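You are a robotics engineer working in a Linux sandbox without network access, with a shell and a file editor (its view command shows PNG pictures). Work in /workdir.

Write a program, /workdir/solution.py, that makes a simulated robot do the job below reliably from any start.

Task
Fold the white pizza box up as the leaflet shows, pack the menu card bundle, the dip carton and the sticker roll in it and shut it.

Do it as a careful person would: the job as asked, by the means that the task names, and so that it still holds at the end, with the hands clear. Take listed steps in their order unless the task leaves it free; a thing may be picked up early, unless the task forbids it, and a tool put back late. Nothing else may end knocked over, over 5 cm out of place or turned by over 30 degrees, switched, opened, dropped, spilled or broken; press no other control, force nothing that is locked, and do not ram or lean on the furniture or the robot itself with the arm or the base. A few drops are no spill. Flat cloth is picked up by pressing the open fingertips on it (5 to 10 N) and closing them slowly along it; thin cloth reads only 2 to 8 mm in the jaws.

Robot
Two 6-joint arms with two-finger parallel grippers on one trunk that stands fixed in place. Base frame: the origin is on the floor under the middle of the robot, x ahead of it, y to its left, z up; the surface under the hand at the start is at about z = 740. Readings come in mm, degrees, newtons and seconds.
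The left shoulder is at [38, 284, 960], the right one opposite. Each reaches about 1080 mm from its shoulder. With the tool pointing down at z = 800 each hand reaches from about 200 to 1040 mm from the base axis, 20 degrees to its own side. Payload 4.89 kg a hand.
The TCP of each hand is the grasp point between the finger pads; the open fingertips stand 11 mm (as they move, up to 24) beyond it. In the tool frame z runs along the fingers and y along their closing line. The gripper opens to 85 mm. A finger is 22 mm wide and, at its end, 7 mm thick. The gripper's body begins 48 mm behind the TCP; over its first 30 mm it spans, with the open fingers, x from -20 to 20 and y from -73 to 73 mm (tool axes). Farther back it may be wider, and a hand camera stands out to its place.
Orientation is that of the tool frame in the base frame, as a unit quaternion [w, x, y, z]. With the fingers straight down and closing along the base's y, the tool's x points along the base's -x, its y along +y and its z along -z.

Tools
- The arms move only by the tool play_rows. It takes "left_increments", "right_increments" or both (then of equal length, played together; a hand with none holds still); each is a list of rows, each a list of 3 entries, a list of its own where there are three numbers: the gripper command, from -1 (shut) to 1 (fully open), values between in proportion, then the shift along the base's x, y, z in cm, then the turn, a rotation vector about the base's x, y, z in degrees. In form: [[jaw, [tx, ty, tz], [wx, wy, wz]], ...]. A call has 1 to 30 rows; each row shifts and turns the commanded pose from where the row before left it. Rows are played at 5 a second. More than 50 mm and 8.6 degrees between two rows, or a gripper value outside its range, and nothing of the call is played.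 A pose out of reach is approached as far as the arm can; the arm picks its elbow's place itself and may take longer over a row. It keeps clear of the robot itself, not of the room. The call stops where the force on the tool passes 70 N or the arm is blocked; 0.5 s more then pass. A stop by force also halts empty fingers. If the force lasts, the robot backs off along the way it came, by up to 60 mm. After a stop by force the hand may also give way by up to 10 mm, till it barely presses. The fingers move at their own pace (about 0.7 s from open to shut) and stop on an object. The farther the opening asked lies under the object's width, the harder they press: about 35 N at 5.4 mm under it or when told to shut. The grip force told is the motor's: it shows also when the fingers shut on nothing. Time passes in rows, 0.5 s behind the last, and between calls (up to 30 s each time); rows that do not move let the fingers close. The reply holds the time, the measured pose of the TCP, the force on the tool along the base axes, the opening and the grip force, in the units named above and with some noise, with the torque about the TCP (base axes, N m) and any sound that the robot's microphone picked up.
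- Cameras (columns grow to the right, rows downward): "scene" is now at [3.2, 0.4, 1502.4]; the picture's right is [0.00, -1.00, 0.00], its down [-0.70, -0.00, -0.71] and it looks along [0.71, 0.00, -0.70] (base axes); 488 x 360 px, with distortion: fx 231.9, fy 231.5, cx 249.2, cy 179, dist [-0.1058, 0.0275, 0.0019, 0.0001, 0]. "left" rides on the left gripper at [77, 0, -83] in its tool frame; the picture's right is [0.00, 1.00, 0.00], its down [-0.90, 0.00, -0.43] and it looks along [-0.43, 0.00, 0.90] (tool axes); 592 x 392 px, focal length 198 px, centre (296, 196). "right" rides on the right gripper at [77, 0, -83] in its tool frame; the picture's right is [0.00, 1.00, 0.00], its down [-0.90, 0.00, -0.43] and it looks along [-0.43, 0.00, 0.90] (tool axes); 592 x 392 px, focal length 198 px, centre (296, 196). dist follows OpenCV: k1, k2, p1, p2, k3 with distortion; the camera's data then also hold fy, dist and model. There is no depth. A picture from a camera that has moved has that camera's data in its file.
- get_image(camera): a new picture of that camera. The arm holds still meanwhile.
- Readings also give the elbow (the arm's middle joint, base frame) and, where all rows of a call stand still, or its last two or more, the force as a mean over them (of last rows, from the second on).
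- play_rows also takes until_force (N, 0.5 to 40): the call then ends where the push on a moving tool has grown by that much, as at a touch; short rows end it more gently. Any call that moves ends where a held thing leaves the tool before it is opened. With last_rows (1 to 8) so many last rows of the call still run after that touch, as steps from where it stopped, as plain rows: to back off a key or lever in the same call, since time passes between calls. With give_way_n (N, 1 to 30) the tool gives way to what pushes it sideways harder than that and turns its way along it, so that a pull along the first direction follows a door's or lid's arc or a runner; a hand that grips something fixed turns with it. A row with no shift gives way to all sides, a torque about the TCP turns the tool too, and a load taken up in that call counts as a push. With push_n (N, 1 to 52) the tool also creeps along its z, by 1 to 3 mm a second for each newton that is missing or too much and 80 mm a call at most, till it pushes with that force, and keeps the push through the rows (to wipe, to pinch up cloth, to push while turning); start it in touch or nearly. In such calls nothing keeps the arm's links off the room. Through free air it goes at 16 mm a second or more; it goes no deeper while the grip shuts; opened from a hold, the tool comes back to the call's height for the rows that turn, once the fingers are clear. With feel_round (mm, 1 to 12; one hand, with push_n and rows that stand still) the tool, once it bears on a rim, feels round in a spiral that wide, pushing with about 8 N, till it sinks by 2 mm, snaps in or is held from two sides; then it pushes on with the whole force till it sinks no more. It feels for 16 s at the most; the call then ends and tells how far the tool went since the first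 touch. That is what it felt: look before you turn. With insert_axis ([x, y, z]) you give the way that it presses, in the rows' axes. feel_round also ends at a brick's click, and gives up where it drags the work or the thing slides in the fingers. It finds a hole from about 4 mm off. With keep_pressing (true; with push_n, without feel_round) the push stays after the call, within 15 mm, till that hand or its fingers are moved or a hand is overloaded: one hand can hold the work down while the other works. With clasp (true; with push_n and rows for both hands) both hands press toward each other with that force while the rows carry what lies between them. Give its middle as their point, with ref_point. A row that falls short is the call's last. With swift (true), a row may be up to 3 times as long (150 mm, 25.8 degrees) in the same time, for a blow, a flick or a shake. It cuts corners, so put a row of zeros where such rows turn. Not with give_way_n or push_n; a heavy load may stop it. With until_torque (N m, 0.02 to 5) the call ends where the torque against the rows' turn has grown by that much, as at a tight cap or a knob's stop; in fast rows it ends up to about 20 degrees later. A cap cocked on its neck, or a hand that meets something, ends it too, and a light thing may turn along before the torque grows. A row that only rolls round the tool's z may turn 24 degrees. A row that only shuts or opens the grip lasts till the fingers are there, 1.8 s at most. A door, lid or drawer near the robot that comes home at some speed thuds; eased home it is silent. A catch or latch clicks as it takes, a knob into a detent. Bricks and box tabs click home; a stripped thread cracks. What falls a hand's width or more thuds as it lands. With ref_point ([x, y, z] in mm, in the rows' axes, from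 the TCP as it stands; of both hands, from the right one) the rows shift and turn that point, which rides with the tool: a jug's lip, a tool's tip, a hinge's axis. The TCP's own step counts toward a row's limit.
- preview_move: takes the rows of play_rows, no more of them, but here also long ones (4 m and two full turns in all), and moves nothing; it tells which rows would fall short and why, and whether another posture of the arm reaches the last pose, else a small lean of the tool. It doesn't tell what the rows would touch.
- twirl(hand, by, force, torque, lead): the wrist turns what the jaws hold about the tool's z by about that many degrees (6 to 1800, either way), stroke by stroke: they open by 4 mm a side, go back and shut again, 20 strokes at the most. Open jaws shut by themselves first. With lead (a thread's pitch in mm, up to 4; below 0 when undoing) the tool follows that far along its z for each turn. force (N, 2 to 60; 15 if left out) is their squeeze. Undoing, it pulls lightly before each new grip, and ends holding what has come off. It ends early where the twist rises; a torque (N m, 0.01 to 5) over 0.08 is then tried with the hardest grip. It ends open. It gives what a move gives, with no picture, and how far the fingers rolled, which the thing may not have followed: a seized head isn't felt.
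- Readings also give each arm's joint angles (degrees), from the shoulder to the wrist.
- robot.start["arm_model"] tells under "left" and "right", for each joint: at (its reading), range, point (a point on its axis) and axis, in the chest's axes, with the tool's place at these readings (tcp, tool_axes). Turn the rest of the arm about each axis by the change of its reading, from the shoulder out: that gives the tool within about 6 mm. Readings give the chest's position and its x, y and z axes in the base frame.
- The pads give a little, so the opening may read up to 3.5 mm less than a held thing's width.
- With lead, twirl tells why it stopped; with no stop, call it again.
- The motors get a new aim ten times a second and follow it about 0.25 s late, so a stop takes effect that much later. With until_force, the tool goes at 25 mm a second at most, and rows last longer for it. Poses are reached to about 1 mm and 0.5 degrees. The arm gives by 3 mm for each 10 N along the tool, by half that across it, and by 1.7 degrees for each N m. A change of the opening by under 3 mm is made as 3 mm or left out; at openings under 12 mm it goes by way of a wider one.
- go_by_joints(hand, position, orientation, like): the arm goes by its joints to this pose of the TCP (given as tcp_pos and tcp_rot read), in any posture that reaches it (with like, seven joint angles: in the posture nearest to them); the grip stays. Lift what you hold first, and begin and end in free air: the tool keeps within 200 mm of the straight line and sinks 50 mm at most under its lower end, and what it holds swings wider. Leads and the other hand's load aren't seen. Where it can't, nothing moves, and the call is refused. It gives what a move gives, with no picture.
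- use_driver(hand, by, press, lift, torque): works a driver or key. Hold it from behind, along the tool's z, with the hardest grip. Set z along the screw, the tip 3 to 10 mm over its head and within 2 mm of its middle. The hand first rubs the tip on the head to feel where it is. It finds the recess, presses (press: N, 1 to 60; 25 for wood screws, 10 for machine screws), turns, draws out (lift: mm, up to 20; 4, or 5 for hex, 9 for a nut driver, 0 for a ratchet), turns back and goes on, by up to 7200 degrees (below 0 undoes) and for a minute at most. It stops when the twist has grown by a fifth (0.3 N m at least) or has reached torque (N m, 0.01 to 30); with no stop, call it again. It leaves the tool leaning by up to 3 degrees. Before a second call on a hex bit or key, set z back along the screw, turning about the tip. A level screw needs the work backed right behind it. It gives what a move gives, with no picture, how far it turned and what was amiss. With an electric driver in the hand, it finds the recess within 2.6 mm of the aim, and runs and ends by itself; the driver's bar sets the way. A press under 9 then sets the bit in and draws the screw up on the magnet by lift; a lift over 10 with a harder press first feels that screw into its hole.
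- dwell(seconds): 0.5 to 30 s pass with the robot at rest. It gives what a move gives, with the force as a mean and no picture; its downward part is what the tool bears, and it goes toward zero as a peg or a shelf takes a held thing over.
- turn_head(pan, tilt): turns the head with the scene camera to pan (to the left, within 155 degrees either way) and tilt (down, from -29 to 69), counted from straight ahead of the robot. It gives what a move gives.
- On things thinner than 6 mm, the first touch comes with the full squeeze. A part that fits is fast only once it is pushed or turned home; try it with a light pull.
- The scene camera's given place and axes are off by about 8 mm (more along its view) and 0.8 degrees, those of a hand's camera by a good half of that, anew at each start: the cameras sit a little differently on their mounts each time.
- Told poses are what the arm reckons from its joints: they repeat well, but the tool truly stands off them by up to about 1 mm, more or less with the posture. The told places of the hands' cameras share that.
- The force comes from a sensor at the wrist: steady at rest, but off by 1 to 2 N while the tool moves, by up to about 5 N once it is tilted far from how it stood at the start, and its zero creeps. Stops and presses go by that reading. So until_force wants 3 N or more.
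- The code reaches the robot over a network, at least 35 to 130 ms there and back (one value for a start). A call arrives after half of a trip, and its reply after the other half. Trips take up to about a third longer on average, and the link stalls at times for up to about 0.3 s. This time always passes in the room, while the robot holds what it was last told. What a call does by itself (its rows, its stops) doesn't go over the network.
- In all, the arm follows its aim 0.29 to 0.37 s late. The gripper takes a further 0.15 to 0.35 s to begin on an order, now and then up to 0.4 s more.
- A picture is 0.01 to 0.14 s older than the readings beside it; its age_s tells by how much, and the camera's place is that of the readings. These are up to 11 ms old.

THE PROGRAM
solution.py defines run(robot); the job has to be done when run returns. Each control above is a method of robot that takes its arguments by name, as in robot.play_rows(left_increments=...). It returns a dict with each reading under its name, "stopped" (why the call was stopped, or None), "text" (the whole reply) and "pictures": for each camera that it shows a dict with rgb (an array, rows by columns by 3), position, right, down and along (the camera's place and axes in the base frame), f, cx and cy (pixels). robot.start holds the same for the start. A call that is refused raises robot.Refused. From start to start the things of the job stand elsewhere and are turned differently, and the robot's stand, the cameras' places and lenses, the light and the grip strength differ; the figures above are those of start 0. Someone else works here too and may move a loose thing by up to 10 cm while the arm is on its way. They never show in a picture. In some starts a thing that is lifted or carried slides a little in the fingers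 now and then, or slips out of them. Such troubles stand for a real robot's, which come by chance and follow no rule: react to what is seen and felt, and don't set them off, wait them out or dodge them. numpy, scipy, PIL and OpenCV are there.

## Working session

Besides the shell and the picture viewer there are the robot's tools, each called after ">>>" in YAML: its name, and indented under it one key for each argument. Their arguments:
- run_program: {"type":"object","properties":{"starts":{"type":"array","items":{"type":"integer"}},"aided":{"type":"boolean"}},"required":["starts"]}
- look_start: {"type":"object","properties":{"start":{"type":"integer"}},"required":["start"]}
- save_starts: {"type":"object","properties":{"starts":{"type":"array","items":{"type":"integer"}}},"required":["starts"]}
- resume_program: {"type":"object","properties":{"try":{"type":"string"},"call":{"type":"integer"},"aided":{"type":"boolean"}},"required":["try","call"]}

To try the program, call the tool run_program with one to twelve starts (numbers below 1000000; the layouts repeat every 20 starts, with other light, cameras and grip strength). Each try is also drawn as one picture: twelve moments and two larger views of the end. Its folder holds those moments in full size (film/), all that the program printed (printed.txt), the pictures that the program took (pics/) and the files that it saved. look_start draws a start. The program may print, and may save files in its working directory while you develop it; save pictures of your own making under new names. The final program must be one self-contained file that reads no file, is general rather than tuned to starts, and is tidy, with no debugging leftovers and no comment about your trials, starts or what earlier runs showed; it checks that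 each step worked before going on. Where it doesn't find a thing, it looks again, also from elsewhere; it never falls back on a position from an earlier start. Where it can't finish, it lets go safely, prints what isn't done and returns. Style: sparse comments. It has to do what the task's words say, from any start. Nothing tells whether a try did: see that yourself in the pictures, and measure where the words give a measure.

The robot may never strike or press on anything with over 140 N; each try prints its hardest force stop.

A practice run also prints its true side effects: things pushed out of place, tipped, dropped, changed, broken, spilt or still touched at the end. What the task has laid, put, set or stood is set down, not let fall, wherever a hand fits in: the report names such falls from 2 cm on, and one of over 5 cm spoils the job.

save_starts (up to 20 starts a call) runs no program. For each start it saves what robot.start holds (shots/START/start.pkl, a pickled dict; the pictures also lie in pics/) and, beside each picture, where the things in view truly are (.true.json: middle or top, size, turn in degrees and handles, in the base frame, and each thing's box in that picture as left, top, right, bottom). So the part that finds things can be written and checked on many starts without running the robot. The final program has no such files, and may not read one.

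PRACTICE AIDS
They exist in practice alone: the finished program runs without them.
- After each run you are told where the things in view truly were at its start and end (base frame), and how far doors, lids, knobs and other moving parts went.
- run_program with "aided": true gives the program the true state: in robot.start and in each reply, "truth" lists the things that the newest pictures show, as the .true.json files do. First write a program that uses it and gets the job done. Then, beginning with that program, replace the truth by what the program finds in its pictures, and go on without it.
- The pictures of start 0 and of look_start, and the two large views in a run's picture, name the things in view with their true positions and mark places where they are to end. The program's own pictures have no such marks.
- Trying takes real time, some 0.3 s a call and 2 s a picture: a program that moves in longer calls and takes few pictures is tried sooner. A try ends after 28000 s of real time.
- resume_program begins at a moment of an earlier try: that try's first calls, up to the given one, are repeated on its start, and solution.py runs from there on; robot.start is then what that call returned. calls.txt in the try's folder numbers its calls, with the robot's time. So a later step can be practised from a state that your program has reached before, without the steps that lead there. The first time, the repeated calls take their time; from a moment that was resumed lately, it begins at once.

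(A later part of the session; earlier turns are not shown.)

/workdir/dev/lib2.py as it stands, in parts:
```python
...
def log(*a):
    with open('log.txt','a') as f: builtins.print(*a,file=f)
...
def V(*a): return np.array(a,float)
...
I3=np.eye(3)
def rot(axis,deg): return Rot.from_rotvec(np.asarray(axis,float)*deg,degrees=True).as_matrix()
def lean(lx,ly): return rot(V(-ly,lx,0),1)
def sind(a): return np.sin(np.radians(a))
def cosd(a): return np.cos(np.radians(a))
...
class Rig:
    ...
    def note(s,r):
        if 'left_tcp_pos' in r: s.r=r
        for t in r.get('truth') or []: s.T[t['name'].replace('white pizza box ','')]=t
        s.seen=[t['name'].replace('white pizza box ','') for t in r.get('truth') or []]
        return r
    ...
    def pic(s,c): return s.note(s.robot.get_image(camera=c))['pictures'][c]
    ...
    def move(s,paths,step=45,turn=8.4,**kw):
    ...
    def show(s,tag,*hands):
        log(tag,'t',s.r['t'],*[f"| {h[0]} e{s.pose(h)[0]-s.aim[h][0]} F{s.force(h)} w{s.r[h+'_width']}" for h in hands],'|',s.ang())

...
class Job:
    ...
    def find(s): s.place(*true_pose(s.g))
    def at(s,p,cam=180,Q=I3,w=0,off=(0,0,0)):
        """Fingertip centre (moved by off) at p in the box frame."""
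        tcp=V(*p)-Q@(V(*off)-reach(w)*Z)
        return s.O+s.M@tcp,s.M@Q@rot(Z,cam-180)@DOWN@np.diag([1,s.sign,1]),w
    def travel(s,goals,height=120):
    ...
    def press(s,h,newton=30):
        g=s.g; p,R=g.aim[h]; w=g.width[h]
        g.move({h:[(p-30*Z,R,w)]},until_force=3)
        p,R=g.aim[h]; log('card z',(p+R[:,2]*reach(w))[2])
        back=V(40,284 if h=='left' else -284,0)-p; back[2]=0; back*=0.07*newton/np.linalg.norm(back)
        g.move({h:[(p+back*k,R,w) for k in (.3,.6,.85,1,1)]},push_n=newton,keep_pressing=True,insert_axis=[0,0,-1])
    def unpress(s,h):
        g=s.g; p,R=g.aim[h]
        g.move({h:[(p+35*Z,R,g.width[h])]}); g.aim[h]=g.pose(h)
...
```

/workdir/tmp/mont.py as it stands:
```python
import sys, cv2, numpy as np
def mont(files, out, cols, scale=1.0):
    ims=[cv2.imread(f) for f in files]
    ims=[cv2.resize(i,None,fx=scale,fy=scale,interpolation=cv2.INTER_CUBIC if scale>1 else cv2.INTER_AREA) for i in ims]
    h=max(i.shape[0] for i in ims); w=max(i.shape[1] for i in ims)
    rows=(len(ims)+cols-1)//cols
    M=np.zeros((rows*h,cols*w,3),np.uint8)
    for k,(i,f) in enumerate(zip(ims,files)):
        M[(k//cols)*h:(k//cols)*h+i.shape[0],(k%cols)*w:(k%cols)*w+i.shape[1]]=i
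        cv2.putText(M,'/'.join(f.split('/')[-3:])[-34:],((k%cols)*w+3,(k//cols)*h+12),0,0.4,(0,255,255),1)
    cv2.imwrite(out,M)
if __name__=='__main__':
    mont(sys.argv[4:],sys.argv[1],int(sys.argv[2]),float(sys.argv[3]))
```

>>> resume_program:
  try: "026_start16"
  call: 156
  aided: true

```text
start 16: the program ran to its end; ended at 315 s after 16 calls; force stops 0; side effects: pizza flap is still touched; pizza roll is still touched; picture: runs/027_start16/film.png
truly, at the start (base frame, mm): white pizza box middle [656.0, 1.0, 741.0], turned 2.0 degrees; menu card bundle middle [650.0, 486.0, 749.0], turned 155.0 degrees; white pizza box inside top [656.0, 3.0, 743.0], turned 2.0 degrees; dip carton middle [657.0, -266.0, 752.0], turned 23.0 degrees; sticker roll middle [626.0, -421.0, 751.0], turned 28.0 degrees; white pizza box inner wall middle [663.0, -176.0, 741.0], turned to -0.0 degrees (shut 90.0, open 0.0); white pizza box left lid wing middle [545.0, 232.0, 741.0], turned to 0.0 degrees (shut 90.0, open 0.0); white pizza box left back ear middle [539.0, 115.0, 741.0], turned to 0.0 degrees (shut 90.0, open 0.0); white pizza box lid middle [647.0, 232.0, 741.0], turned to 0.0 degrees (shut 90.0, open 0.0); white pizza box wall top middle [661.0, -147.0, 741.0], turned to -0.0 degrees (shut 90.0, open 0.0); white pizza box back wall middle [652.0, 120.0, 741.0], turned to -0.0 degrees (shut 90.0, open 0.0); white pizza box front wall middle [660.0, -117.0, 741.0], turned to -0.0 degrees (shut 90.0, open 0.0); white pizza box lid flap middle [643.0, 341.0, 741.0], turned to 0.0 degrees (shut 90.0, open 0.0); white pizza box left front ear middle [547.0, -120.0, 741.0], turned to -0.0 degrees (shut 90.0, open 0.0); white pizza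 box right lid wing middle [750.0, 240.0, 741.0], turned to 0.0 degrees (shut 90.0, open 0.0); white pizza box left side middle [543.0, -3.0, 741.0], turned to 0.0 degrees (shut 90.0, open 0.0)
truly, at the end (base frame, mm): white pizza box middle [660.0, -1.0, 741.0], turned 2.0 degrees; menu card bundle middle [650.0, 486.0, 749.0], turned 155.0 degrees; white pizza box inside top [660.0, 1.0, 743.0], turned 2.0 degrees; dip carton middle [633.0, -318.0, 752.0], turned 21.0 degrees; sticker roll middle [626.0, -421.0, 751.0], turned 28.0 degrees; white pizza box lid flap middle [651.0, 269.0, 865.0], turned to 103.2 degrees (shut 90.0, open 0.0); white pizza box inner wall middle [663.0, -86.0, 768.0], turned to 85.3 degrees (shut 90.0, open 0.0); white pizza box wall top middle [663.0, -89.0, 794.0], turned to 95.0 degrees (shut 90.0, open 0.0); white pizza box front wall middle [663.0, -92.0, 768.0], turned to 89.6 degrees (shut 90.0, open 0.0); white pizza box left front ear middle [606.0, -91.0, 768.0], turned to 89.6 degrees (shut 90.0, open 0.0); white pizza box left side middle [573.0, -3.0, 768.0], turned to 89.8 degrees (shut 90.0, open 0.0); white pizza box right side middle [747.0, 2.0, 768.0], turned to 89.8 degrees (shut 90.0, open 0.0); white pizza box lid middle [653.0, 214.0, 802.0], turned to 21.6 degrees (shut 90.0, open 0.0); white pizza box left back ear middle [600.0, 89.0, 768.0], turned to 84.1 degrees (shut 90.0, open 0.0); white pizza box right back ear middle [715.0, 93.0, 768.0], turned to 82.6 degrees (shut 90.0, open 0.0); white pizza box left lid wing middle [575.0, 203.0, 821.0], turned to 100.4 degrees (shut 90.0, open 0.0)
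truly, parts that move: white pizza box inner wall turns from 90 (shut) to 0 (open) degrees: -0 at the start, -0 to 91.2 on the way, 85.3 at the end; white pizza box left lid wing turns from 90 (shut) to 0 (open) degrees: 0 at the start, 0 to 171.1 on the way, 100.4 at the end; white pizza box left back ear turns from 90 (shut) to 0 (open) degrees: 0 at the start, 0 to 84.2 on the way, 84.1 at the end; white pizza box lid turns from 90 (shut) to 0 (open) degrees: 0 at the start, 0 to 21.6 on the way, 21.6 at the end; white pizza box wall top turns from 90 (shut) to 0 (open) degrees: -0 at the start, -0 to 95 on the way, 95 at the end; white pizza box back wall turns from 90 (shut) to 0 (open) degrees: -0 at the start, -0.1 to 12.6 on the way, 12.6 at the end; white pizza box front wall turns from 90 (shut) to 0 (open) degrees: -0 at the start, -0 to 89.6 on the way, 89.6 at the end; white pizza box lid flap turns from 90 (shut) to 0 (open) degrees: 0 at the start, 0 to 171.4 on the way, 103.2 at the end
```

```bash
cd /workdir; dev/last 'lbe|rbe|lfe|rfe|ls|rs|llw|rlw'
```

```text
/workdir/runs/027_start16
ready t 301.0 | box 660 2 742 2.0 0 iw=90 lf=101 wt=91
bite t 306.0 | l e[0. 3.6 0.8] F[-0.6 11.2 1.7]  660 0 742 2.0 0 iw=86 lf=103 wt=95
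a2 t 306.9 | l e[ 0.2 3.1 -0.6] F[ 0. 10.4 -0.3]  660 0 741 2.0 0 iw=85 lid=2 lf=103 wt=95
a4 t 307.9 | l e[ 0.1 3.1 -0.2] F[ 0.1 10.1 -0.1]  660 -1 741 2.0 0 bw=1 iw=85 lid=4 lf=103 wt=95
a6 t 308.8 | l e[-0.1 3. 0. ] F[0.6 9.9 0.2]  660 -1 741 2.0 0 bw=2 iw=85 lid=5 lf=103 wt=95
a9 t 309.8 | l e[-0.1 2.5 0.1] F[0.2 9.5 0.7]  660 -1 741 2.0 0 bw=3 iw=85 lid=8 lf=103 wt=95
a12 t 310.8 | l e[ 0.1 2.4 -0.2] F[-0.3 8.7 0.7]  660 -1 741 2.0 0 bw=4 iw=85 lid=9 lf=103 wt=95
a16 t 311.7 | l e[-0.2 2. -0.1] F[-0.3 7.9 1.4]  660 -1 741 2.0 0 bw=6 iw=85 lid=12 lf=103 wt=95
a20 t 312.7 | l e[-0.2 1.5 -0.3] F[0. 6.6 1.1]  660 -1 741 2.0 0 bw=9 iw=85 lid=14 lf=103 wt=95
a25 t 313.6 | l e[-0. 0.9 0.3] F[-0.1 5.1 1.4]  660 -1 741 2.0 0 bw=11 iw=85 lid=17 lf=103 wt=95
a30 t 314.6 | l e[-0.4 0.4 -0.7] F[-0.2 3.6 0.5]  660 -1 741 2.0 0 bw=13 iw=85 lid=22 lf=103 wt=95
end t 314.6 | box 660 -1 741 2.0 0 bw=13 iw=85 lid=22 lf=103 wt=95
```

```bash
cd /workdir; cat > dev/e7.py <<'EOF'
def run(robot):
    j=Job(robot); g=j.g; g.width[j.L]=0; g.width[j.F]=0
    g.pic(j.L); g.pic('scene'); j.find(); g.show('ready')
    j.travel({j.F:j.at((0,-30,15),180,lean(0,-10))}); j.press(j.F,30); g.pic(j.L); j.find()
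    h=j.L; H=V(0,91.5,1.5)
    def P(a,w,up=0):
        R=rot(X,a); f=rot(X,101)@Y
        return j.at(H+R@(V(0,226.2,0)+f*(20+up)),180,R@rot(X,11),w)
    j.travel({h:P(0,30,40)}); g.move({h:[P(0,30),P(0,30)]+[P(0,0)]*5}); g.show('pinch',h)
    for a in (10,20,30,45):
        g.move({h:[P(a-5,0),P(a,0)]}); g.show(f'a{a}',h)
    g.move({h:[P(35,0),P(25,0)]+[P(25,30)]*4+[P(22,30,40)]}); g.pic('scene'); g.show('let',h)
    j.travel({h:j.at((0,360,150),90)},200)
    j.unpress(j.F)
    j.travel({j.F:j.at((0,-90,65),180,lean(0,-35))}); j.press(j.F,30); g.pic(j.F); g.pic(j.L); j.find(); g.show('hold',j.F)
    L=227.7
    def S(a,out=0):
        deep=np.interp(a,[30,90],[18,18])
        c=H+(L*cosd(a)+1.5*sind(a)+out)*Y+(L*sind(a)-1.5*cosd(a)-deep)*Z
        return j.at(c,90,I3,0,-11*Y)
    g.move({h:[S(10,10)]})
    for a in (20,30,45,60,75,90):
        g.move({h:[S(a-7),S(a)]}); g.show(f's{a}',h)
    g.pic('scene'); g.pic(j.F)
    H2=V(0,91.5,54.5)
    def C(b,r=155):
        c=H2+r*V(0,-sind(b),cosd(b))+1.5*V(0,cosd(b),sind(b))
        return j.at(c,90,I3,0,-11*Y)
    for b in (15,30,45):
        g.move({h:[C(b-7),C(b)]}); g.show(f'c{b}',h)
    g.pic('scene'); g.pic(j.F)
    p,R=g.aim[j.F]; g.move({j.F:[(p+15*Z,R,0),j.at((0,-200,100),180,lean(0,-35))]})
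    for b in (55,65,72,78,83,87,90):
        g.move({h:[C(b)]}); g.show(f'c{b}',h); 
    g.pic('scene'); g.pic(j.F)
    g.note(robot.dwell(seconds=5)); g.show('held',h)
    for b in (85,75,60,45):
        g.move({h:[C(b)]}); g.show(f'c{b}',h); 
    g.pic('scene'); g.pic(j.F)
EOF
cat dev/lib2.py dev/e7.py > solution.py
```

```text
(no output)
```

>>> resume_program:
  try: "026_start16"
  call: 152
  aided: true

```text
start 16: the program ran to its end; ended at 360 s after 52 calls; force stops 0; side effects: none; picture: runs/028_start16/film.png
truly, at the start (base frame, mm): white pizza box middle [656.0, 1.0, 741.0], turned 2.0 degrees; menu card bundle middle [650.0, 486.0, 749.0], turned 155.0 degrees; white pizza box inside top [656.0, 3.0, 743.0], turned 2.0 degrees; dip carton middle [657.0, -266.0, 752.0], turned 23.0 degrees; sticker roll middle [626.0, -421.0, 751.0], turned 28.0 degrees; white pizza box inner wall middle [663.0, -176.0, 741.0], turned to -0.0 degrees (shut 90.0, open 0.0); white pizza box left lid wing middle [545.0, 232.0, 741.0], turned to 0.0 degrees (shut 90.0, open 0.0); white pizza box left back ear middle [539.0, 115.0, 741.0], turned to 0.0 degrees (shut 90.0, open 0.0); white pizza box lid middle [647.0, 232.0, 741.0], turned to 0.0 degrees (shut 90.0, open 0.0); white pizza box wall top middle [661.0, -147.0, 741.0], turned to -0.0 degrees (shut 90.0, open 0.0); white pizza box back wall middle [652.0, 120.0, 741.0], turned to -0.0 degrees (shut 90.0, open 0.0); white pizza box front wall middle [660.0, -117.0, 741.0], turned to -0.0 degrees (shut 90.0, open 0.0); white pizza box lid flap middle [643.0, 341.0, 741.0], turned to 0.0 degrees (shut 90.0, open 0.0); white pizza box left front ear middle [547.0, -120.0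, 741.0], turned to -0.0 degrees (shut 90.0, open 0.0); white pizza box right lid wing middle [750.0, 240.0, 741.0], turned to 0.0 degrees (shut 90.0, open 0.0); white pizza box left side middle [543.0, -3.0, 741.0], turned to 0.0 degrees (shut 90.0, open 0.0)
truly, at the end (base frame, mm): white pizza box middle [659.0, 11.0, 741.0], turned 2.0 degrees; menu card bundle middle [650.0, 486.0, 749.0], turned 155.0 degrees; white pizza box inside top [659.0, 13.0, 743.0], turned 2.0 degrees; dip carton middle [633.0, -318.0, 752.0], turned 21.0 degrees; sticker roll middle [626.0, -421.0, 751.0], turned 28.0 degrees; white pizza box wall top middle [662.0, -77.0, 795.0], turned to 87.9 degrees (shut 90.0, open 0.0); white pizza box front wall middle [662.0, -81.0, 768.0], turned to 89.5 degrees (shut 90.0, open 0.0); white pizza box inner wall middle [662.0, -74.0, 769.0], turned to 91.4 degrees (shut 90.0, open 0.0); white pizza box left side middle [573.0, 8.0, 768.0], turned to 89.2 degrees (shut 90.0, open 0.0); white pizza box right side middle [746.0, 14.0, 768.0], turned to 89.1 degrees (shut 90.0, open 0.0); white pizza box left back ear middle [599.0, 100.0, 768.0], turned to 84.0 degrees (shut 90.0, open 0.0); white pizza box right back ear middle [714.0, 105.0, 768.0], turned to 82.6 degrees (shut 90.0, open 0.0); white pizza box back wall middle [656.0, 129.0, 745.0], turned to 8.5 degrees (shut 90.0, open 0.0); white pizza box left lid wing middle [574.0, 239.0, 781.0], turned to 100.4 degrees (shut 90.0, open 0.0); white pizza box right lid wing middle [730.0, 244.0, 781.0], turned to 100.9 degrees (shut 90.0, open 0.0); white pizza box lid middle [652.0, 241.0, 760.0], turned to -1.3 degrees (shut 90.0, open 0.0)
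truly, parts that move: white pizza box inner wall turns from 90 (shut) to 0 (open) degrees: -0 at the start, -0 to 91.4 on the way, 91.4 at the end; white pizza box left lid wing turns from 90 (shut) to 0 (open) degrees: 0 at the start, 0 to 171.1 on the way, 100.4 at the end; white pizza box left back ear turns from 90 (shut) to 0 (open) degrees: 0 at the start, 0 to 85 on the way, 84 at the end; white pizza box lid turns from 90 (shut) to 0 (open) degrees: 0 at the start, -2.9 to 11 on the way, -1.3 at the end; white pizza box wall top turns from 90 (shut) to 0 (open) degrees: -0 at the start, -0 to 88.1 on the way, 87.9 at the end; white pizza box back wall turns from 90 (shut) to 0 (open) degrees: -0 at the start, -0.1 to 37.2 on the way, 8.5 at the end; white pizza box front wall turns from 90 (shut) to 0 (open) degrees: -0 at the start, -0 to 89.5 on the way, 89.5 at the end; white pizza box lid flap turns from 90 (shut) to 0 (open) degrees: 0 at the start, 0 to 171.4 on the way, 100.9 at the end
```

```bash
cd /workdir; dev/last 'lfe|rfe|ls|rs|fw'
```

```text
/workdir/runs/028_start16
ready t 295.1 | box 660 2 742 2.0 0 iw=91 lbe=84 llw=100 lf=101 rbe=83 rlw=101 wt=88
pinch t 309.0 | l e[-0.6 -0. 0.2] F[-1.7 -2.2 0.2] w2.7 | box 660 2 741 2.0 0 iw=91 lbe=84 llw=100 lf=100 rbe=83 rlw=101 wt=88
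a10 t 310.2 | l e[-0.8 -0.2 1.2] F[-1.3 -3.2 -1. ] w2.7 | box 660 2 741 2.0 0 bw=7 iw=91 lbe=84 llw=100 lid=5 lf=99 rbe=83 rlw=101 wt=88
a20 t 311.5 | l e[-0.9 -0.3 0.3] F[-0.3 -3.6 -1.4] w2.7 | box 660 2 741 2.0 0 bw=14 iw=91 lbe=84 llw=100 lid=9 lf=98 rbe=83 rlw=101 wt=88
a30 t 312.6 | l e[-1.2 -0.4 -0.2] F[-1.3 -2.7 -1.5] w2.7 | box 660 2 741 2.0 0 bw=22 iw=91 lbe=84 llw=100 lid=11 lf=98 rbe=83 rlw=101 wt=88
a45 t 314.3 | l e[-0.8 -0.4 0.4] F[-2.6 -3.2 -1.7] w2.7 | box 660 3 741 2.0 0 bw=37 iw=91 lbe=85 llw=100 lid=11 lf=98 rbe=85 rlw=101 wt=88
let t 317.4 | l e[-0.7 0.4 0. ] F[ 0.1 -1.2 0.3] w30.0 | box 660 3 741 2.0 0 bw=5 iw=91 lbe=84 llw=100 lid=-3 lf=100 rbe=83 rlw=101 wt=88
hold t 328.9 | r e[ -0.8 -0.2 -16.9] F[ 0.3 -0.1 0.7]  659 12 741 2.0 0 bw=6 iw=91 lbe=84 llw=100 lid=-3 lf=100 rbe=83 rlw=101 wt=88
s20 t 332.6 | l e[-1.3 0.7 0.8] F[ 0.1 0.3 -0.1]  659 11 741 2.0 0 bw=8 iw=91 lbe=84 llw=100 lid=-2 lf=100 rbe=83 rlw=101 wt=88
s30 t 333.7 | l e[-1.2 1.1 0.7] F[-0.2 0.5 -0.2]  659 11 741 2.0 0 bw=8 iw=91 lbe=84 llw=100 lid=-1 lf=101 rbe=83 rlw=101 wt=88
s45 t 334.9 | l e[-0.8 1.1 1.2] F[ 0.1 0.3 -0.3]  659 11 741 2.0 0 bw=8 iw=91 lbe=84 llw=100 lid=-1 lf=101 rbe=83 rlw=101 wt=88
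s60 t 336.0 | l e[-1. 1. 1.] F[ 0.1 -0.2 -0.1]  659 11 741 2.0 0 bw=8 iw=91 lbe=84 llw=100 lid=-1 lf=101 rbe=83 rlw=101 wt=88
s75 t 337.2 | l e[-0.9 0.9 0.8] F[ 0.1 0.5 -0.2]  659 11 741 2.0 0 bw=8 iw=91 lbe=84 llw=100 lid=-1 lf=101 rbe=83 rlw=101 wt=88
s90 t 338.3 | l e[-1.1 0.9 0.4] F[0.2 0.1 0. ]  659 11 741 2.0 0 bw=8 iw=91 lbe=84 llw=100 lid=-1 lf=101 rbe=83 rlw=101 wt=88
c15 t 339.6 | l e[-1.4 1.1 0.8] F[0. 0.2 0.2]  659 11 741 2.0 0 bw=8 iw=91 lbe=84 llw=100 lid=-1 rbe=83 rlw=101 wt=88
c30 t 340.8 | l e[-1.1 1. 0.7] F[ 0.2 0.1 -0.1]  659 11 741 2.0 0 bw=8 iw=91 lbe=84 llw=100 lid=-1 rbe=83 rlw=101 wt=88
c45 t 342.1 | l e[-1.1 0.7 0.7] F[0.1 0.2 0. ]  659 11 741 2.0 0 bw=8 iw=91 lbe=84 llw=100 lid=-1 rbe=83 rlw=101 wt=88
c55 t 344.8 | l e[-1.2 0.9 0.8] F[ 0.1 -0.2 0.1]  659 11 741 2.0 0 bw=8 iw=91 lbe=84 llw=100 lid=-1 rbe=83 rlw=101 wt=88
c65 t 345.7 | l e[-1.2 1.4 0.8] F[0.4 0. 0.1]  659 11 741 2.0 0 bw=8 iw=91 lbe=84 llw=100 lid=-1 rbe=83 rlw=101 wt=88
c72 t 346.7 | l e[-0.4 0.5 1. ] F[ 0.1 -0.2 0.1]  659 11 741 2.0 0 bw=8 iw=91 lbe=84 llw=100 lid=-1 rbe=83 rlw=101 wt=88
c78 t 347.7 | l e[-1.2 0.8 0.8] F[ 0.3 0.2 -0.1]  659 11 741 2.0 0 bw=8 iw=91 lbe=84 llw=100 lid=-1 rbe=83 rlw=101 wt=88
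c83 t 348.6 | l e[-1.1 0.7 1. ] F[0.2 0.1 0.1]  659 11 741 2.0 0 bw=8 iw=91 lbe=84 llw=100 lid=-1 rbe=83 rlw=101 wt=88
c87 t 349.6 | l e[-1.1 0.9 0.3] F[0. 0. 0.]  659 11 741 2.0 0 bw=8 iw=91 lbe=84 llw=100 lid=-1 rbe=83 rlw=101 wt=88
c90 t 350.5 | l e[-0.9 1.4 0.8] F[ 0.5 0.2 -0.1]  659 11 741 2.0 0 bw=8 iw=91 lbe=84 llw=100 lid=-1 rbe=83 rlw=101 wt=88
held t 356.3 | l e[-1. 1.5 0.7] F[0.3 0.1 0. ]  659 11 741 2.0 0 bw=8 iw=91 lbe=84 llw=100 lid=-1 rbe=83 rlw=101 wt=88
c85 t 357.2 | l e[-0.8 0.6 0.3] F[ 0.1 0.1 -0.5]  659 11 741 2.0 0 bw=8 iw=91 lbe=84 llw=100 lid=-1 rbe=83 rlw=101 wt=88
c75 t 358.2 | l e[-1.3 1.4 0.7] F[0. 0. 0.]  659 11 741 2.0 0 bw=8 iw=91 lbe=84 llw=100 lid=-1 rbe=83 rlw=101 wt=88
c60 t 359.1 | l e[-0.9 0.8 0.5] F[ 0. 0.4 -0.4]  659 11 741 2.0 0 bw=8 iw=91 lbe=84 llw=100 lid=-1 rbe=83 rlw=101 wt=88
c45 t 360.1 | l e[-1. 0.5 0.9] F[ 0.1 0.3 -0.3]  659 11 741 2.0 0 bw=8 iw=91 lbe=84 llw=100 lid=-1 rbe=83 rlw=101 wt=88
```

```bash
cd /workdir; ls runs/028_start16/pics; cat runs/028_start16/calls.txt | tail -53 | head -26; python3 tmp/mont.py tmp/m.png 3 1 $(ls runs/028_start16/pics/*.png | tail -12 | head -6)
```

```text
195_left.json
195_left.png
196_scene.json
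196_scene.png
200_left.json
200_left.png
209_scene.json
209_scene.png
215_right.json
215_right.png
216_left.json
216_left.png
225_scene.json
225_scene.png
226_right.json
226_right.png
230_scene.json
230_scene.png
231_right.json
231_right.png
240_scene.json
240_scene.png
241_right.json
241_right.png
247_scene.json
247_scene.png
248_right.json
248_right.png
152 295.1 s play_rows
153 295.2 s get_image
154 295.3 s get_image
155 298.5 s play_rows
156 300.0 s play_rows
157 301.8 s play_rows
158 301.9 s get_image
159 305.8 s play_rows
160 309.0 s play_rows
161 310.2 s play_rows
162 311.5 s play_rows
163 312.6 s play_rows
164 314.3 s play_rows
165 317.4 s play_rows
166 317.5 s get_image
167 322.1 s play_rows
168 323.1 s play_rows
169 325.6 s play_rows
170 327.1 s play_rows
171 328.9 s play_rows
172 328.9 s get_image
173 329.1 s get_image
174 331.4 s play_rows
175 332.6 s play_rows
176 333.7 s play_rows
177 334.9 s play_rows
```

View /workdir/tmp/m.png

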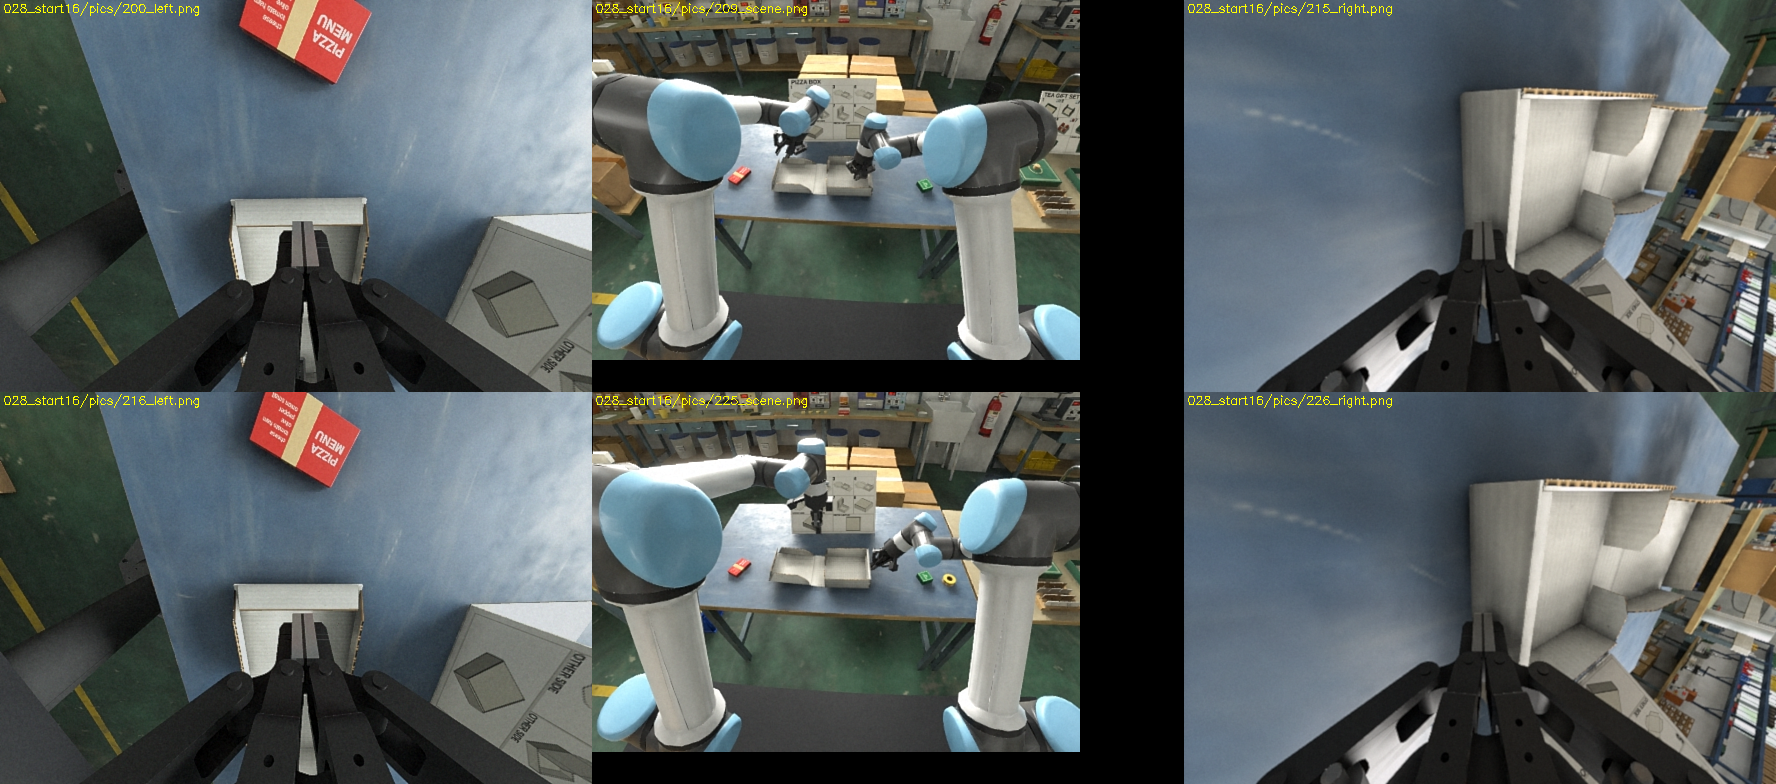

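```bash
cd /workdir
cat > dev/e7.py <<'EOF'
def run(robot):
    j=Job(robot); g=j.g; g.width[j.L]=0; g.width[j.F]=0
    g.pic(j.L); g.pic('scene'); j.find(); g.show('ready')
    h=j.L; H=V(0,91.5,1.5)
    def P(a,w,up=0,lag=0):
        R=rot(X,a); f=rot(X,101-lag)@Y
        return j.at(H+R@(V(0,226.2,0)+f*(20+up)),180,R@rot(X,11-lag),w)
    g.move({h:[P(52,0,0,7),P(60,0,0,15),P(66,0,0,21)]+[P(66,0,0,21)]*15}); g.show('up',h)
    g.move({h:[P(55,0,0,10),P(45,0),P(35,0)]+[P(35,30)]*4+[P(30,30,40)]}); g.pic('scene'); g.show('let',h)
    j.travel({h:j.at((0,360,150),90)},200)
    j.unpress(j.F); g.pic(j.F); g.pic(j.L); j.find()
    j.travel({j.F:j.at((0,-88,65),180,lean(0,-35),0,-6.5*Y)}); j.press(j.F,30); g.pic(j.F); g.pic(j.L); j.find(); g.show('hold',j.F)
    L=227.7
    def S(a,out=0):
        c=H+(L*cosd(a)+1.5*sind(a)+out)*Y+(L*sind(a)-1.5*cosd(a)-20)*Z
        return j.at(c,90,I3,0,-11*Y)
    g.move({h:[S(12,15),S(14,-8)]})
    for a in (24,35,45,60,75,90):
        g.move({h:[S(a-7,-4),S(a,-3)]}); g.show(f's{a}',h)
    g.pic('scene'); g.pic(j.F)
    H2=V(0,91.5,54.5)
    def C(b,r=155):
        c=H2+r*V(0,-sind(b),cosd(b))+1.5*V(0,cosd(b),sind(b))
        return j.at(c,90,I3,0,-11*Y)
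    for b in (15,30,45,60):
        g.move({h:[C(b-7),C(b)]}); g.show(f'c{b}',h)
    g.pic('scene'); g.pic(j.F)
    p,R=g.aim[j.F]; g.move({j.F:[(p+15*Z-15*j.M[:,1],R,0),j.at((0,-200,100),180,lean(0,-35))]})
    for b in (65,72,78,83,87,90):
        g.move({h:[C(b)]}); g.show(f'c{b}',h); 
    g.pic('scene'); g.pic(j.F)
    g.note(robot.dwell(seconds=5)); g.show('held',h)
    for b in (85,75,60,45):
        g.move({h:[C(b)]}); g.show(f'c{b}',h); 
    g.pic('scene'); g.pic(j.F)
EOF
cat dev/lib2.py dev/e7.py > solution.py
```

```text
(no output)
```

>>> resume_program:
  try: "028_start16"
  call: 164
  aided: true

```text
start 16: the program ran to its end; ended at 365 s after 45 calls; force stops 0; side effects: pizza lid is still touched; picture: runs/029_start16/film.png
truly, at the start (base frame, mm): white pizza box middle [656.0, 1.0, 741.0], turned 2.0 degrees; menu card bundle middle [650.0, 486.0, 749.0], turned 155.0 degrees; white pizza box inside top [656.0, 3.0, 743.0], turned 2.0 degrees; dip carton middle [657.0, -266.0, 752.0], turned 23.0 degrees; sticker roll middle [626.0, -421.0, 751.0], turned 28.0 degrees; white pizza box inner wall middle [663.0, -176.0, 741.0], turned to -0.0 degrees (shut 90.0, open 0.0); white pizza box left lid wing middle [545.0, 232.0, 741.0], turned to 0.0 degrees (shut 90.0, open 0.0); white pizza box left back ear middle [539.0, 115.0, 741.0], turned to 0.0 degrees (shut 90.0, open 0.0); white pizza box lid middle [647.0, 232.0, 741.0], turned to 0.0 degrees (shut 90.0, open 0.0); white pizza box wall top middle [661.0, -147.0, 741.0], turned to -0.0 degrees (shut 90.0, open 0.0); white pizza box back wall middle [652.0, 120.0, 741.0], turned to -0.0 degrees (shut 90.0, open 0.0); white pizza box front wall middle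 [660.0, -117.0, 741.0], turned to -0.0 degrees (shut 90.0, open 0.0); white pizza box lid flap middle [643.0, 341.0, 741.0], turned to 0.0 degrees (shut 90.0, open 0.0); white pizza box left front ear middle [547.0, -120.0, 741.0], turned to -0.0 degrees (shut 90.0, open 0.0); white pizza box right lid wing middle [750.0, 240.0, 741.0], turned to 0.0 degrees (shut 90.0, open 0.0); white pizza box left side middle [543.0, -3.0, 741.0], turned to 0.0 degrees (shut 90.0, open 0.0)
truly, at the end (base frame, mm): white pizza box middle [661.0, -26.0, 742.0], turned 0.0 degrees; menu card bundle middle [650.0, 486.0, 749.0], turned 155.0 degrees; white pizza box inside top [661.0, -25.0, 743.0], turned 0.0 degrees; dip carton middle [633.0, -318.0, 752.0], turned 21.0 degrees; sticker roll middle [626.0, -421.0, 751.0], turned 28.0 degrees; white pizza box lid flap middle [660.0, -45.0, 908.0], turned to 99.9 degrees (shut 90.0, open 0.0); white pizza box lid middle [661.0, 24.0, 859.0], turned to 55.8 degrees (shut 90.0, open 0.0); white pizza box wall top middle [660.0, -115.0, 795.0], turned to 90.1 degrees (shut 90.0, open 0.0); white pizza box right lid wing middle [739.0, 6.0, 849.0], turned to 100.7 degrees (shut 90.0, open 0.0); white pizza box left lid wing middle [582.0, 7.0, 848.0], turned to 100.3 degrees (shut 90.0, open 0.0); white pizza box front wall middle [660.0, -118.0, 768.0], turned to 89.5 degrees (shut 90.0, open 0.0); white pizza box inner wall middle [660.0, -111.0, 768.0], turned to 89.2 degrees (shut 90.0, open 0.0); white pizza box back wall middle [661.0, 73.0, 767.0], turned to 74.1 degrees (shut 90.0, open 0.0); white pizza box right back ear middle [718.0, 62.0, 768.0], turned to 88.5 degrees (shut 90.0, open 0.0); white pizza box left back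 ear middle [603.0, 63.0, 768.0], turned to 88.5 degrees (shut 90.0, open 0.0); white pizza box right side middle [747.0, -27.0, 768.0], turned to 89.3 degrees (shut 90.0, open 0.0)
truly, parts that move: white pizza box inner wall turns from 90 (shut) to 0 (open) degrees: -0 at the start, -0 to 91.2 on the way, 89.2 at the end; white pizza box left lid wing turns from 90 (shut) to 0 (open) degrees: 0 at the start, 0 to 100.4 on the way, 100.3 at the end; white pizza box left back ear turns from 90 (shut) to 0 (open) degrees: 0 at the start, 0 to 90 on the way, 88.5 at the end; white pizza box lid turns from 90 (shut) to 0 (open) degrees: 0 at the start, -1.6 to 89 on the way, 55.8 at the end; white pizza box wall top turns from 90 (shut) to 0 (open) degrees: -0 at the start, -0 to 91.4 on the way, 90.1 at the end; white pizza box back wall turns from 90 (shut) to 0 (open) degrees: -0 at the start, -0 to 90.5 on the way, 74.1 at the end; white pizza box front wall turns from 90 (shut) to 0 (open) degrees: -0 at the start, -0 to 89.5 on the way, 89.5 at the end; white pizza box lid flap turns from 90 (shut) to 0 (open) degrees: 0 at the start, 0 to 100.8 on the way, 99.9 at the end
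```

```bash
cd /workdir; dev/last 'lfe|rfe|ls|rs|fw|iw|wt'
```

```text
/workdir/runs/029_start16
ready t 314.3 | box 660 3 741 2.0 0 bw=37 lbe=85 llw=100 lid=11 lf=98 rbe=85 rlw=101
up t 318.8 | l e[-0.1 1.6 -1. ] F[ 0.1 -3.3 -4.2] w2.7 | box 660 3 741 2.0 0 bw=59 lbe=87 llw=100 lid=8 lf=78 rbe=87 rlw=101
let t 322.1 | l e[0.3 1. 0.2] F[ 0.1 -1.4 0.2] w30.0 | box 661 3 741 2.0 0 bw=18 lbe=84 llw=100 lid=-2 lf=100 rbe=83 rlw=101
hold t 333.7 | r e[ 1.9 0.2 -2.3] F[-1.3 3.4 28.9]  660 3 742 2.0 0 bw=18 lbe=84 llw=100 lid=-2 lf=100 rbe=83 rlw=101
s24 t 336.6 | l e[-0.3 1. -0.2] F[-0.2 0.6 -0.4]  661 3 742 2.0 0 bw=25 lbe=84 llw=100 lid=-1 lf=100 rbe=83 rlw=101
s35 t 337.7 | l e[0.1 1.4 0.2] F[ 0. 0.8 -0.4]  661 2 742 2.0 0 bw=32 lbe=84 llw=100 lid=4 lf=100 rbe=84 rlw=101
s45 t 338.9 | l e[-0.3 1.1 0.1] F[ 0.6 0.8 -0.1]  661 2 742 2.0 0 bw=42 lbe=86 llw=100 lid=4 lf=100 rbe=86 rlw=101
s60 t 340.1 | l e[-0.6 1.2 0.1] F[ 0.4 1.1 -0.2]  661 2 742 2.0 0 bw=54 lbe=87 llw=100 lid=8 lf=100 rbe=87 rlw=101
s75 t 341.2 | l e[0.3 0.8 0. ] F[ 0.2 0.9 -0.1]  661 2 742 2.0 0 bw=68 lbe=88 llw=100 lid=10 lf=100 rbe=88 rlw=101
s90 t 342.4 | l e[-0.1 0.6 -0.1] F[0. 0.8 0.3]  661 2 742 2.0 0 bw=83 lbe=89 llw=100 lid=10 lf=100 rbe=89 rlw=101
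c15 t 343.7 | l e[-0.1 0.7 0.3] F[ 0.1 1.2 -0.2]  661 2 742 2.0 0 bw=90 lbe=90 llw=100 lid=14 lf=100 rlw=101
c30 t 344.9 | l e[0.1 1.1 0. ] F[-0.5 0.9 0.3]  661 2 742 2.0 0 bw=90 lbe=90 llw=100 lid=29 lf=100 rlw=101
c45 t 346.0 | l e[0.3 1.3 0.1] F[0.1 1. 0.2]  661 2 742 2.0 0 bw=90 llw=100 lid=44 lf=100 rbe=90 rlw=101
c60 t 347.2 | l e[0.4 1.1 0.4] F[0.4 0.9 0.5]  661 2 742 2.0 0 bw=90 llw=100 lid=59 lf=100 rbe=90 rlw=101
c65 t 350.8 | l e[ 0.3 0.9 -0.1] F[0.2 0.5 0.5]  660 -25 741 0.0 0 bw=90 llw=100 lid=59 lf=100 rbe=90 rlw=101
c72 t 351.7 | l e[-0.4 0.3 0.6] F[-0.2 0.4 0.8]  660 -26 741 0.0 0 bw=90 llw=100 lid=67 lf=100 rbe=90 rlw=101
c78 t 352.7 | l e[-0.4 0.6 1.1] F[0. 0.2 0.8]  660 -26 741 0.0 0 bw=90 llw=100 lid=74 lf=100 rbe=90 rlw=101
c83 t 353.7 | l e[-0.3 0.9 0.7] F[0.4 0.1 0.8]  660 -26 741 0.0 0 bw=90 llw=100 lid=80 lf=100 rbe=90 rlw=101
c87 t 354.6 | l e[0.1 0.3 0.7] F[ 0.2 -0.2 0.9]  661 -26 741 0.0 0 bw=90 llw=100 lid=85 lf=100 rbe=90 rlw=101
c90 t 355.6 | l e[-0.1 0.6 0.5] F[-0.1 0. 0.7]  661 -26 741 0.0 0 bw=90 llw=100 lid=89 lf=100 rbe=90 rlw=101
held t 361.3 | l e[-0.1 0.6 0.6] F[0. 0.2 0.6]  661 -26 741 0.0 0 llw=100 lid=89 lf=100 rlw=101
c85 t 362.2 | l e[-0.4 0.3 0.3] F[-0.2 0.6 0. ]  661 -26 741 0.0 0 llw=100 lid=84 lf=100 rlw=101
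c75 t 363.2 | l e[-0.6 0.9 0.3] F[-0.1 0. -0.2]  661 -26 742 0.0 0 llw=100 lid=76 lf=100 rlw=101
c60 t 364.2 | l e[-0.8 0.3 -0.1] F[ 0.2 0.1 -0.2]  661 -26 742 0.0 0 llw=100 lid=62 lf=100 rlw=101
c45 t 365.1 | l e[0. 0.7 0.2] F[ 0.1 0. -0.1]  661 -26 742 0.0 0 llw=100 lid=56 lf=100 rlw=101
```

```bash
cd /workdir
tail -14 runs/029_start16/calls.txt
cat > dev/e7.py <<'EOF'
def run(robot):
    j=Job(robot); g=j.g; g.width[j.L]=0; g.width[j.F]=0
    g.pic(j.L); g.pic('scene'); j.find(); g.show('ready')
    h=j.L
    for k in range(5):
        g.note(robot.dwell(seconds=30)); g.show('held',h)
    g.move({h:[j.at((0,-70,54),90)]}); g.show('down',h)
    j.travel({j.F:j.at((0,85,75),180,lean(-25,25))},150)
    j.press(j.F,50); g.note(robot.dwell(seconds=20)); g.show('pressed',j.F,h); j.unpress(j.F)
    j.travel({j.F:j.at((-200,0,150),180,lean(-25,0))},150)
    for z in (58,62,70,80,100,120,150,180,220):
        g.move({h:[j.at((0,-60+(z-58)*.5,z),90)]*3}); g.pic('scene');g.pic(h); g.show(f'z{z}',h); log(g.T['back wall']['now'],'back wall' in g.seen)
EOF
cat dev/lib2.py dev/e7.py > solution.py
```

```text
196 351.7 s play_rows
197 352.7 s play_rows
198 353.7 s play_rows
199 354.6 s play_rows
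200 355.6 s play_rows
201 355.6 s get_image
202 355.7 s get_image
203 361.3 s dwell
204 362.2 s play_rows
205 363.2 s play_rows
206 364.2 s play_rows
207 365.1 s play_rows
208 365.2 s get_image
209 365.3 s get_image
```

>>> resume_program:
  try: "029_start16"
  call: 203
  aided: true

```text
start 16: the program ran to its end; ended at 558 s after 41 calls; force stops 0; side effects: none; picture: runs/030_start16/film.png
truly, at the start (base frame, mm): white pizza box middle [656.0, 1.0, 741.0], turned 2.0 degrees; menu card bundle middle [650.0, 486.0, 749.0], turned 155.0 degrees; white pizza box inside top [656.0, 3.0, 743.0], turned 2.0 degrees; dip carton middle [657.0, -266.0, 752.0], turned 23.0 degrees; sticker roll middle [626.0, -421.0, 751.0], turned 28.0 degrees; white pizza box inner wall middle [663.0, -176.0, 741.0], turned to -0.0 degrees (shut 90.0, open 0.0); white pizza box left lid wing middle [545.0, 232.0, 741.0], turned to 0.0 degrees (shut 90.0, open 0.0); white pizza box left back ear middle [539.0, 115.0, 741.0], turned to 0.0 degrees (shut 90.0, open 0.0); white pizza box lid middle [647.0, 232.0, 741.0], turned to 0.0 degrees (shut 90.0, open 0.0); white pizza box wall top middle [661.0, -147.0, 741.0], turned to -0.0 degrees (shut 90.0, open 0.0); white pizza box back wall middle [652.0, 120.0, 741.0], turned to -0.0 degrees (shut 90.0, open 0.0); white pizza box front wall middle [660.0, -117.0, 741.0], turned to -0.0 degrees (shut 90.0, open 0.0); white pizza box lid flap middle [643.0, 341.0, 741.0], turned to 0.0 degrees (shut 90.0, open 0.0); white pizza box left front ear middle [547.0, -120.0, 741.0], turned to -0.0 degrees (shut 90.0, open 0.0); white pizza box right lid wing middle [750.0, 240.0, 741.0], turned to 0.0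 degrees (shut 90.0, open 0.0); white pizza box left side middle [543.0, -3.0, 741.0], turned to 0.0 degrees (shut 90.0, open 0.0)
truly, at the end (base frame, mm): white pizza box middle [661.0, -26.0, 742.0], turned 0.0 degrees; menu card bundle middle [650.0, 486.0, 749.0], turned 155.0 degrees; white pizza box inside top [661.0, -24.0, 743.0], turned 0.0 degrees; dip carton middle [633.0, -318.0, 752.0], turned 21.0 degrees; sticker roll middle [626.0, -421.0, 751.0], turned 28.0 degrees; white pizza box lid flap middle [660.0, -76.0, 877.0], turned to 99.8 degrees (shut 90.0, open 0.0); white pizza box lid middle [661.0, 3.0, 846.0], turned to 60.9 degrees (shut 90.0, open 0.0); white pizza box left lid wing middle [582.0, -11.0, 831.0], turned to 100.2 degrees (shut 90.0, open 0.0); white pizza box right lid wing middle [739.0, -12.0, 831.0], turned to 100.6 degrees (shut 90.0, open 0.0); white pizza box left side middle [574.0, -25.0, 768.0], turned to 89.5 degrees (shut 90.0, open 0.0); white pizza box wall top middle [660.0, -114.0, 795.0], turned to 89.9 degrees (shut 90.0, open 0.0); white pizza box back wall middle [661.0, 69.0, 768.0], turned to 82.7 degrees (shut 90.0, open 0.0); white pizza box right side middle [747.0, -26.0, 768.0], turned to 89.5 degrees (shut 90.0, open 0.0); white pizza box inner wall middle [660.0, -110.0, 768.0], turned to 89.3 degrees (shut 90.0, open 0.0); white pizza box front wall middle [660.0, -117.0, 768.0], turned to 89.5 degrees (shut 90.0, open 0.0); leaflet middle [1006.0, 95.0, 873.0], turned -87.0 degrees
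truly, parts that move: white pizza box inner wall turns from 90 (shut) to 0 (open) degrees: -0 at the start, -0 to 91.2 on the way, 89.3 at the end; white pizza box left lid wing turns from 90 (shut) to 0 (open) degrees: 0 at the start, 0 to 100.4 on the way, 100.2 at the end; white pizza box left back ear turns from 90 (shut) to 0 (open) degrees: 0 at the start, 0 to 90 on the way, 89.1 at the end; white pizza box lid turns from 90 (shut) to 0 (open) degrees: 0 at the start, -1.6 to 92.6 on the way, 60.9 at the end; white pizza box wall top turns from 90 (shut) to 0 (open) degrees: -0 at the start, -0 to 91.4 on the way, 89.9 at the end; white pizza box back wall turns from 90 (shut) to 0 (open) degrees: -0 at the start, -0 to 90.5 on the way, 82.7 at the end; white pizza box front wall turns from 90 (shut) to 0 (open) degrees: -0 at the start, -0 to 89.5 on the way, 89.5 at the end; white pizza box lid flap turns from 90 (shut) to 0 (open) degrees: 0 at the start, 0 to 99.9 on the way, 99.8 at the end
```

```bash
cd /workdir; dev/last 'lfe|rfe|ls|rs|fw|iw|wt'; python3 tmp/mont.py tmp/m.png 3 1 $(ls runs/030_start16/pics/*.png | head -4) $(ls runs/030_start16/pics/*.png | tail -2)
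```

```text
/workdir/runs/030_start16
ready t 361.3 | box 661 -26 741 0.0 0 bw=90 lbe=90 llw=100 lid=89 rbe=90 rlw=101
held t 392.1 | l e[0.1 0. 0. ] F[0.1 0.1 0.4]  661 -26 741 0.0 0 bw=90 lbe=90 llw=100 lid=89 rbe=90 rlw=101
held t 422.6 | l e[0.1 0. 0. ] F[0. 0.2 1. ]  661 -26 741 0.0 0 bw=90 lbe=90 llw=100 lid=89 rbe=90 rlw=101
held t 453.2 | l e[0.1 0. 0. ] F[0.1 0.3 0.8]  661 -26 741 0.0 0 bw=90 lbe=90 llw=100 lid=89 rbe=90 rlw=101
held t 483.8 | l e[0.1 0. 0. ] F[ 0. -0.1 0.8]  661 -26 741 0.0 0 bw=90 lbe=90 llw=100 lid=89 rbe=90 rlw=101
held t 514.4 | l e[0.1 0. 0. ] F[0. 0.1 0.7]  661 -26 741 0.0 0 bw=90 lbe=90 llw=100 lid=89 rbe=90 rlw=101
down t 515.5 | l e[-0.3 -0. -0.7] F[0.5 0.7 1. ]  660 -28 741 0.0 0 bw=90 lbe=90 llw=100 lid=90 rbe=90 rlw=101
 >> ['right hand out of reach, approached as far as the arm can: row 5 (row 5: the arm would meet the other arm; short by 31.0 mm and 7.0 degrees)']
pressed t 540.7 | r e[ 0.9 -2.2 -41.6] F[ 0.1 -7.8 8.3] w0.0 | l e[ 0.6 7. -4.3] F[0.4 8. 0.2]  661 -26 741 0.0 0 bw=90 lbe=90 llw=100 lid=93 rbe=90 rlw=101
z58 t 545.4 | l e[ 0.9 4.5 -1.7] F[ 0.7 -0.1 0.4]  661 -26 741 0.0 0 bw=88 lbe=90 llw=100 lid=92 rbe=90 rlw=101
87.6 True
z62 t 546.9 | l e[ 0.6 5.5 -1.8] F[-0.1 0.3 0.3]  661 -26 741 0.0 0 bw=88 lbe=90 llw=100 lid=91 rbe=90 rlw=101
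87.5 True
z70 t 548.4 | l e[ 0.4 5.4 -1.6] F[0.6 0.4 0.1]  661 -26 741 0.0 0 bw=87 lbe=89 llw=100 lid=88 lf=100 rbe=89 rlw=101
87.3 True
z80 t 549.9 | l e[ 1. 5.1 -2. ] F[0.2 0. 0.1]  661 -25 741 0.0 0 bw=87 lbe=89 llw=100 lid=84 lf=100 rbe=89 rlw=101
87.0 True
z100 t 551.4 | l e[ 0. 5.3 -1.7] F[0.2 0.6 0.4]  661 -25 741 0.0 0 bw=86 lbe=89 llw=100 lid=77 rbe=89 rlw=101
86.1 True
z120 t 553.0 | l e[ 0.6 5.4 -1.8] F[0. 0.7 0.5]  661 -25 742 0.0 0 bw=85 lbe=89 llw=100 lid=70 rbe=89 rlw=101
84.9 True
z150 t 554.5 | l e[ 0.6 4.7 -2.2] F[0.2 0.2 0.2]  661 -26 742 0.0 0 bw=83 lbe=89 llw=100 lid=61 lf=100 rbe=89 rlw=101
82.7 True
z180 t 556.0 | l e[ 0.7 5. -1.9] F[ 0. 0.2 -0.1]  661 -26 742 0.0 0 bw=83 lbe=89 llw=100 lid=61 lf=100 rbe=89 rlw=101
82.7 True
z220 t 557.5 | l e[-0.1 5. -1.8] F[-0.1 0.2 -0.2]  661 -26 742 0.0 0 bw=83 lbe=89 llw=100 lid=61 rbe=89 rlw=101
82.7 True
```

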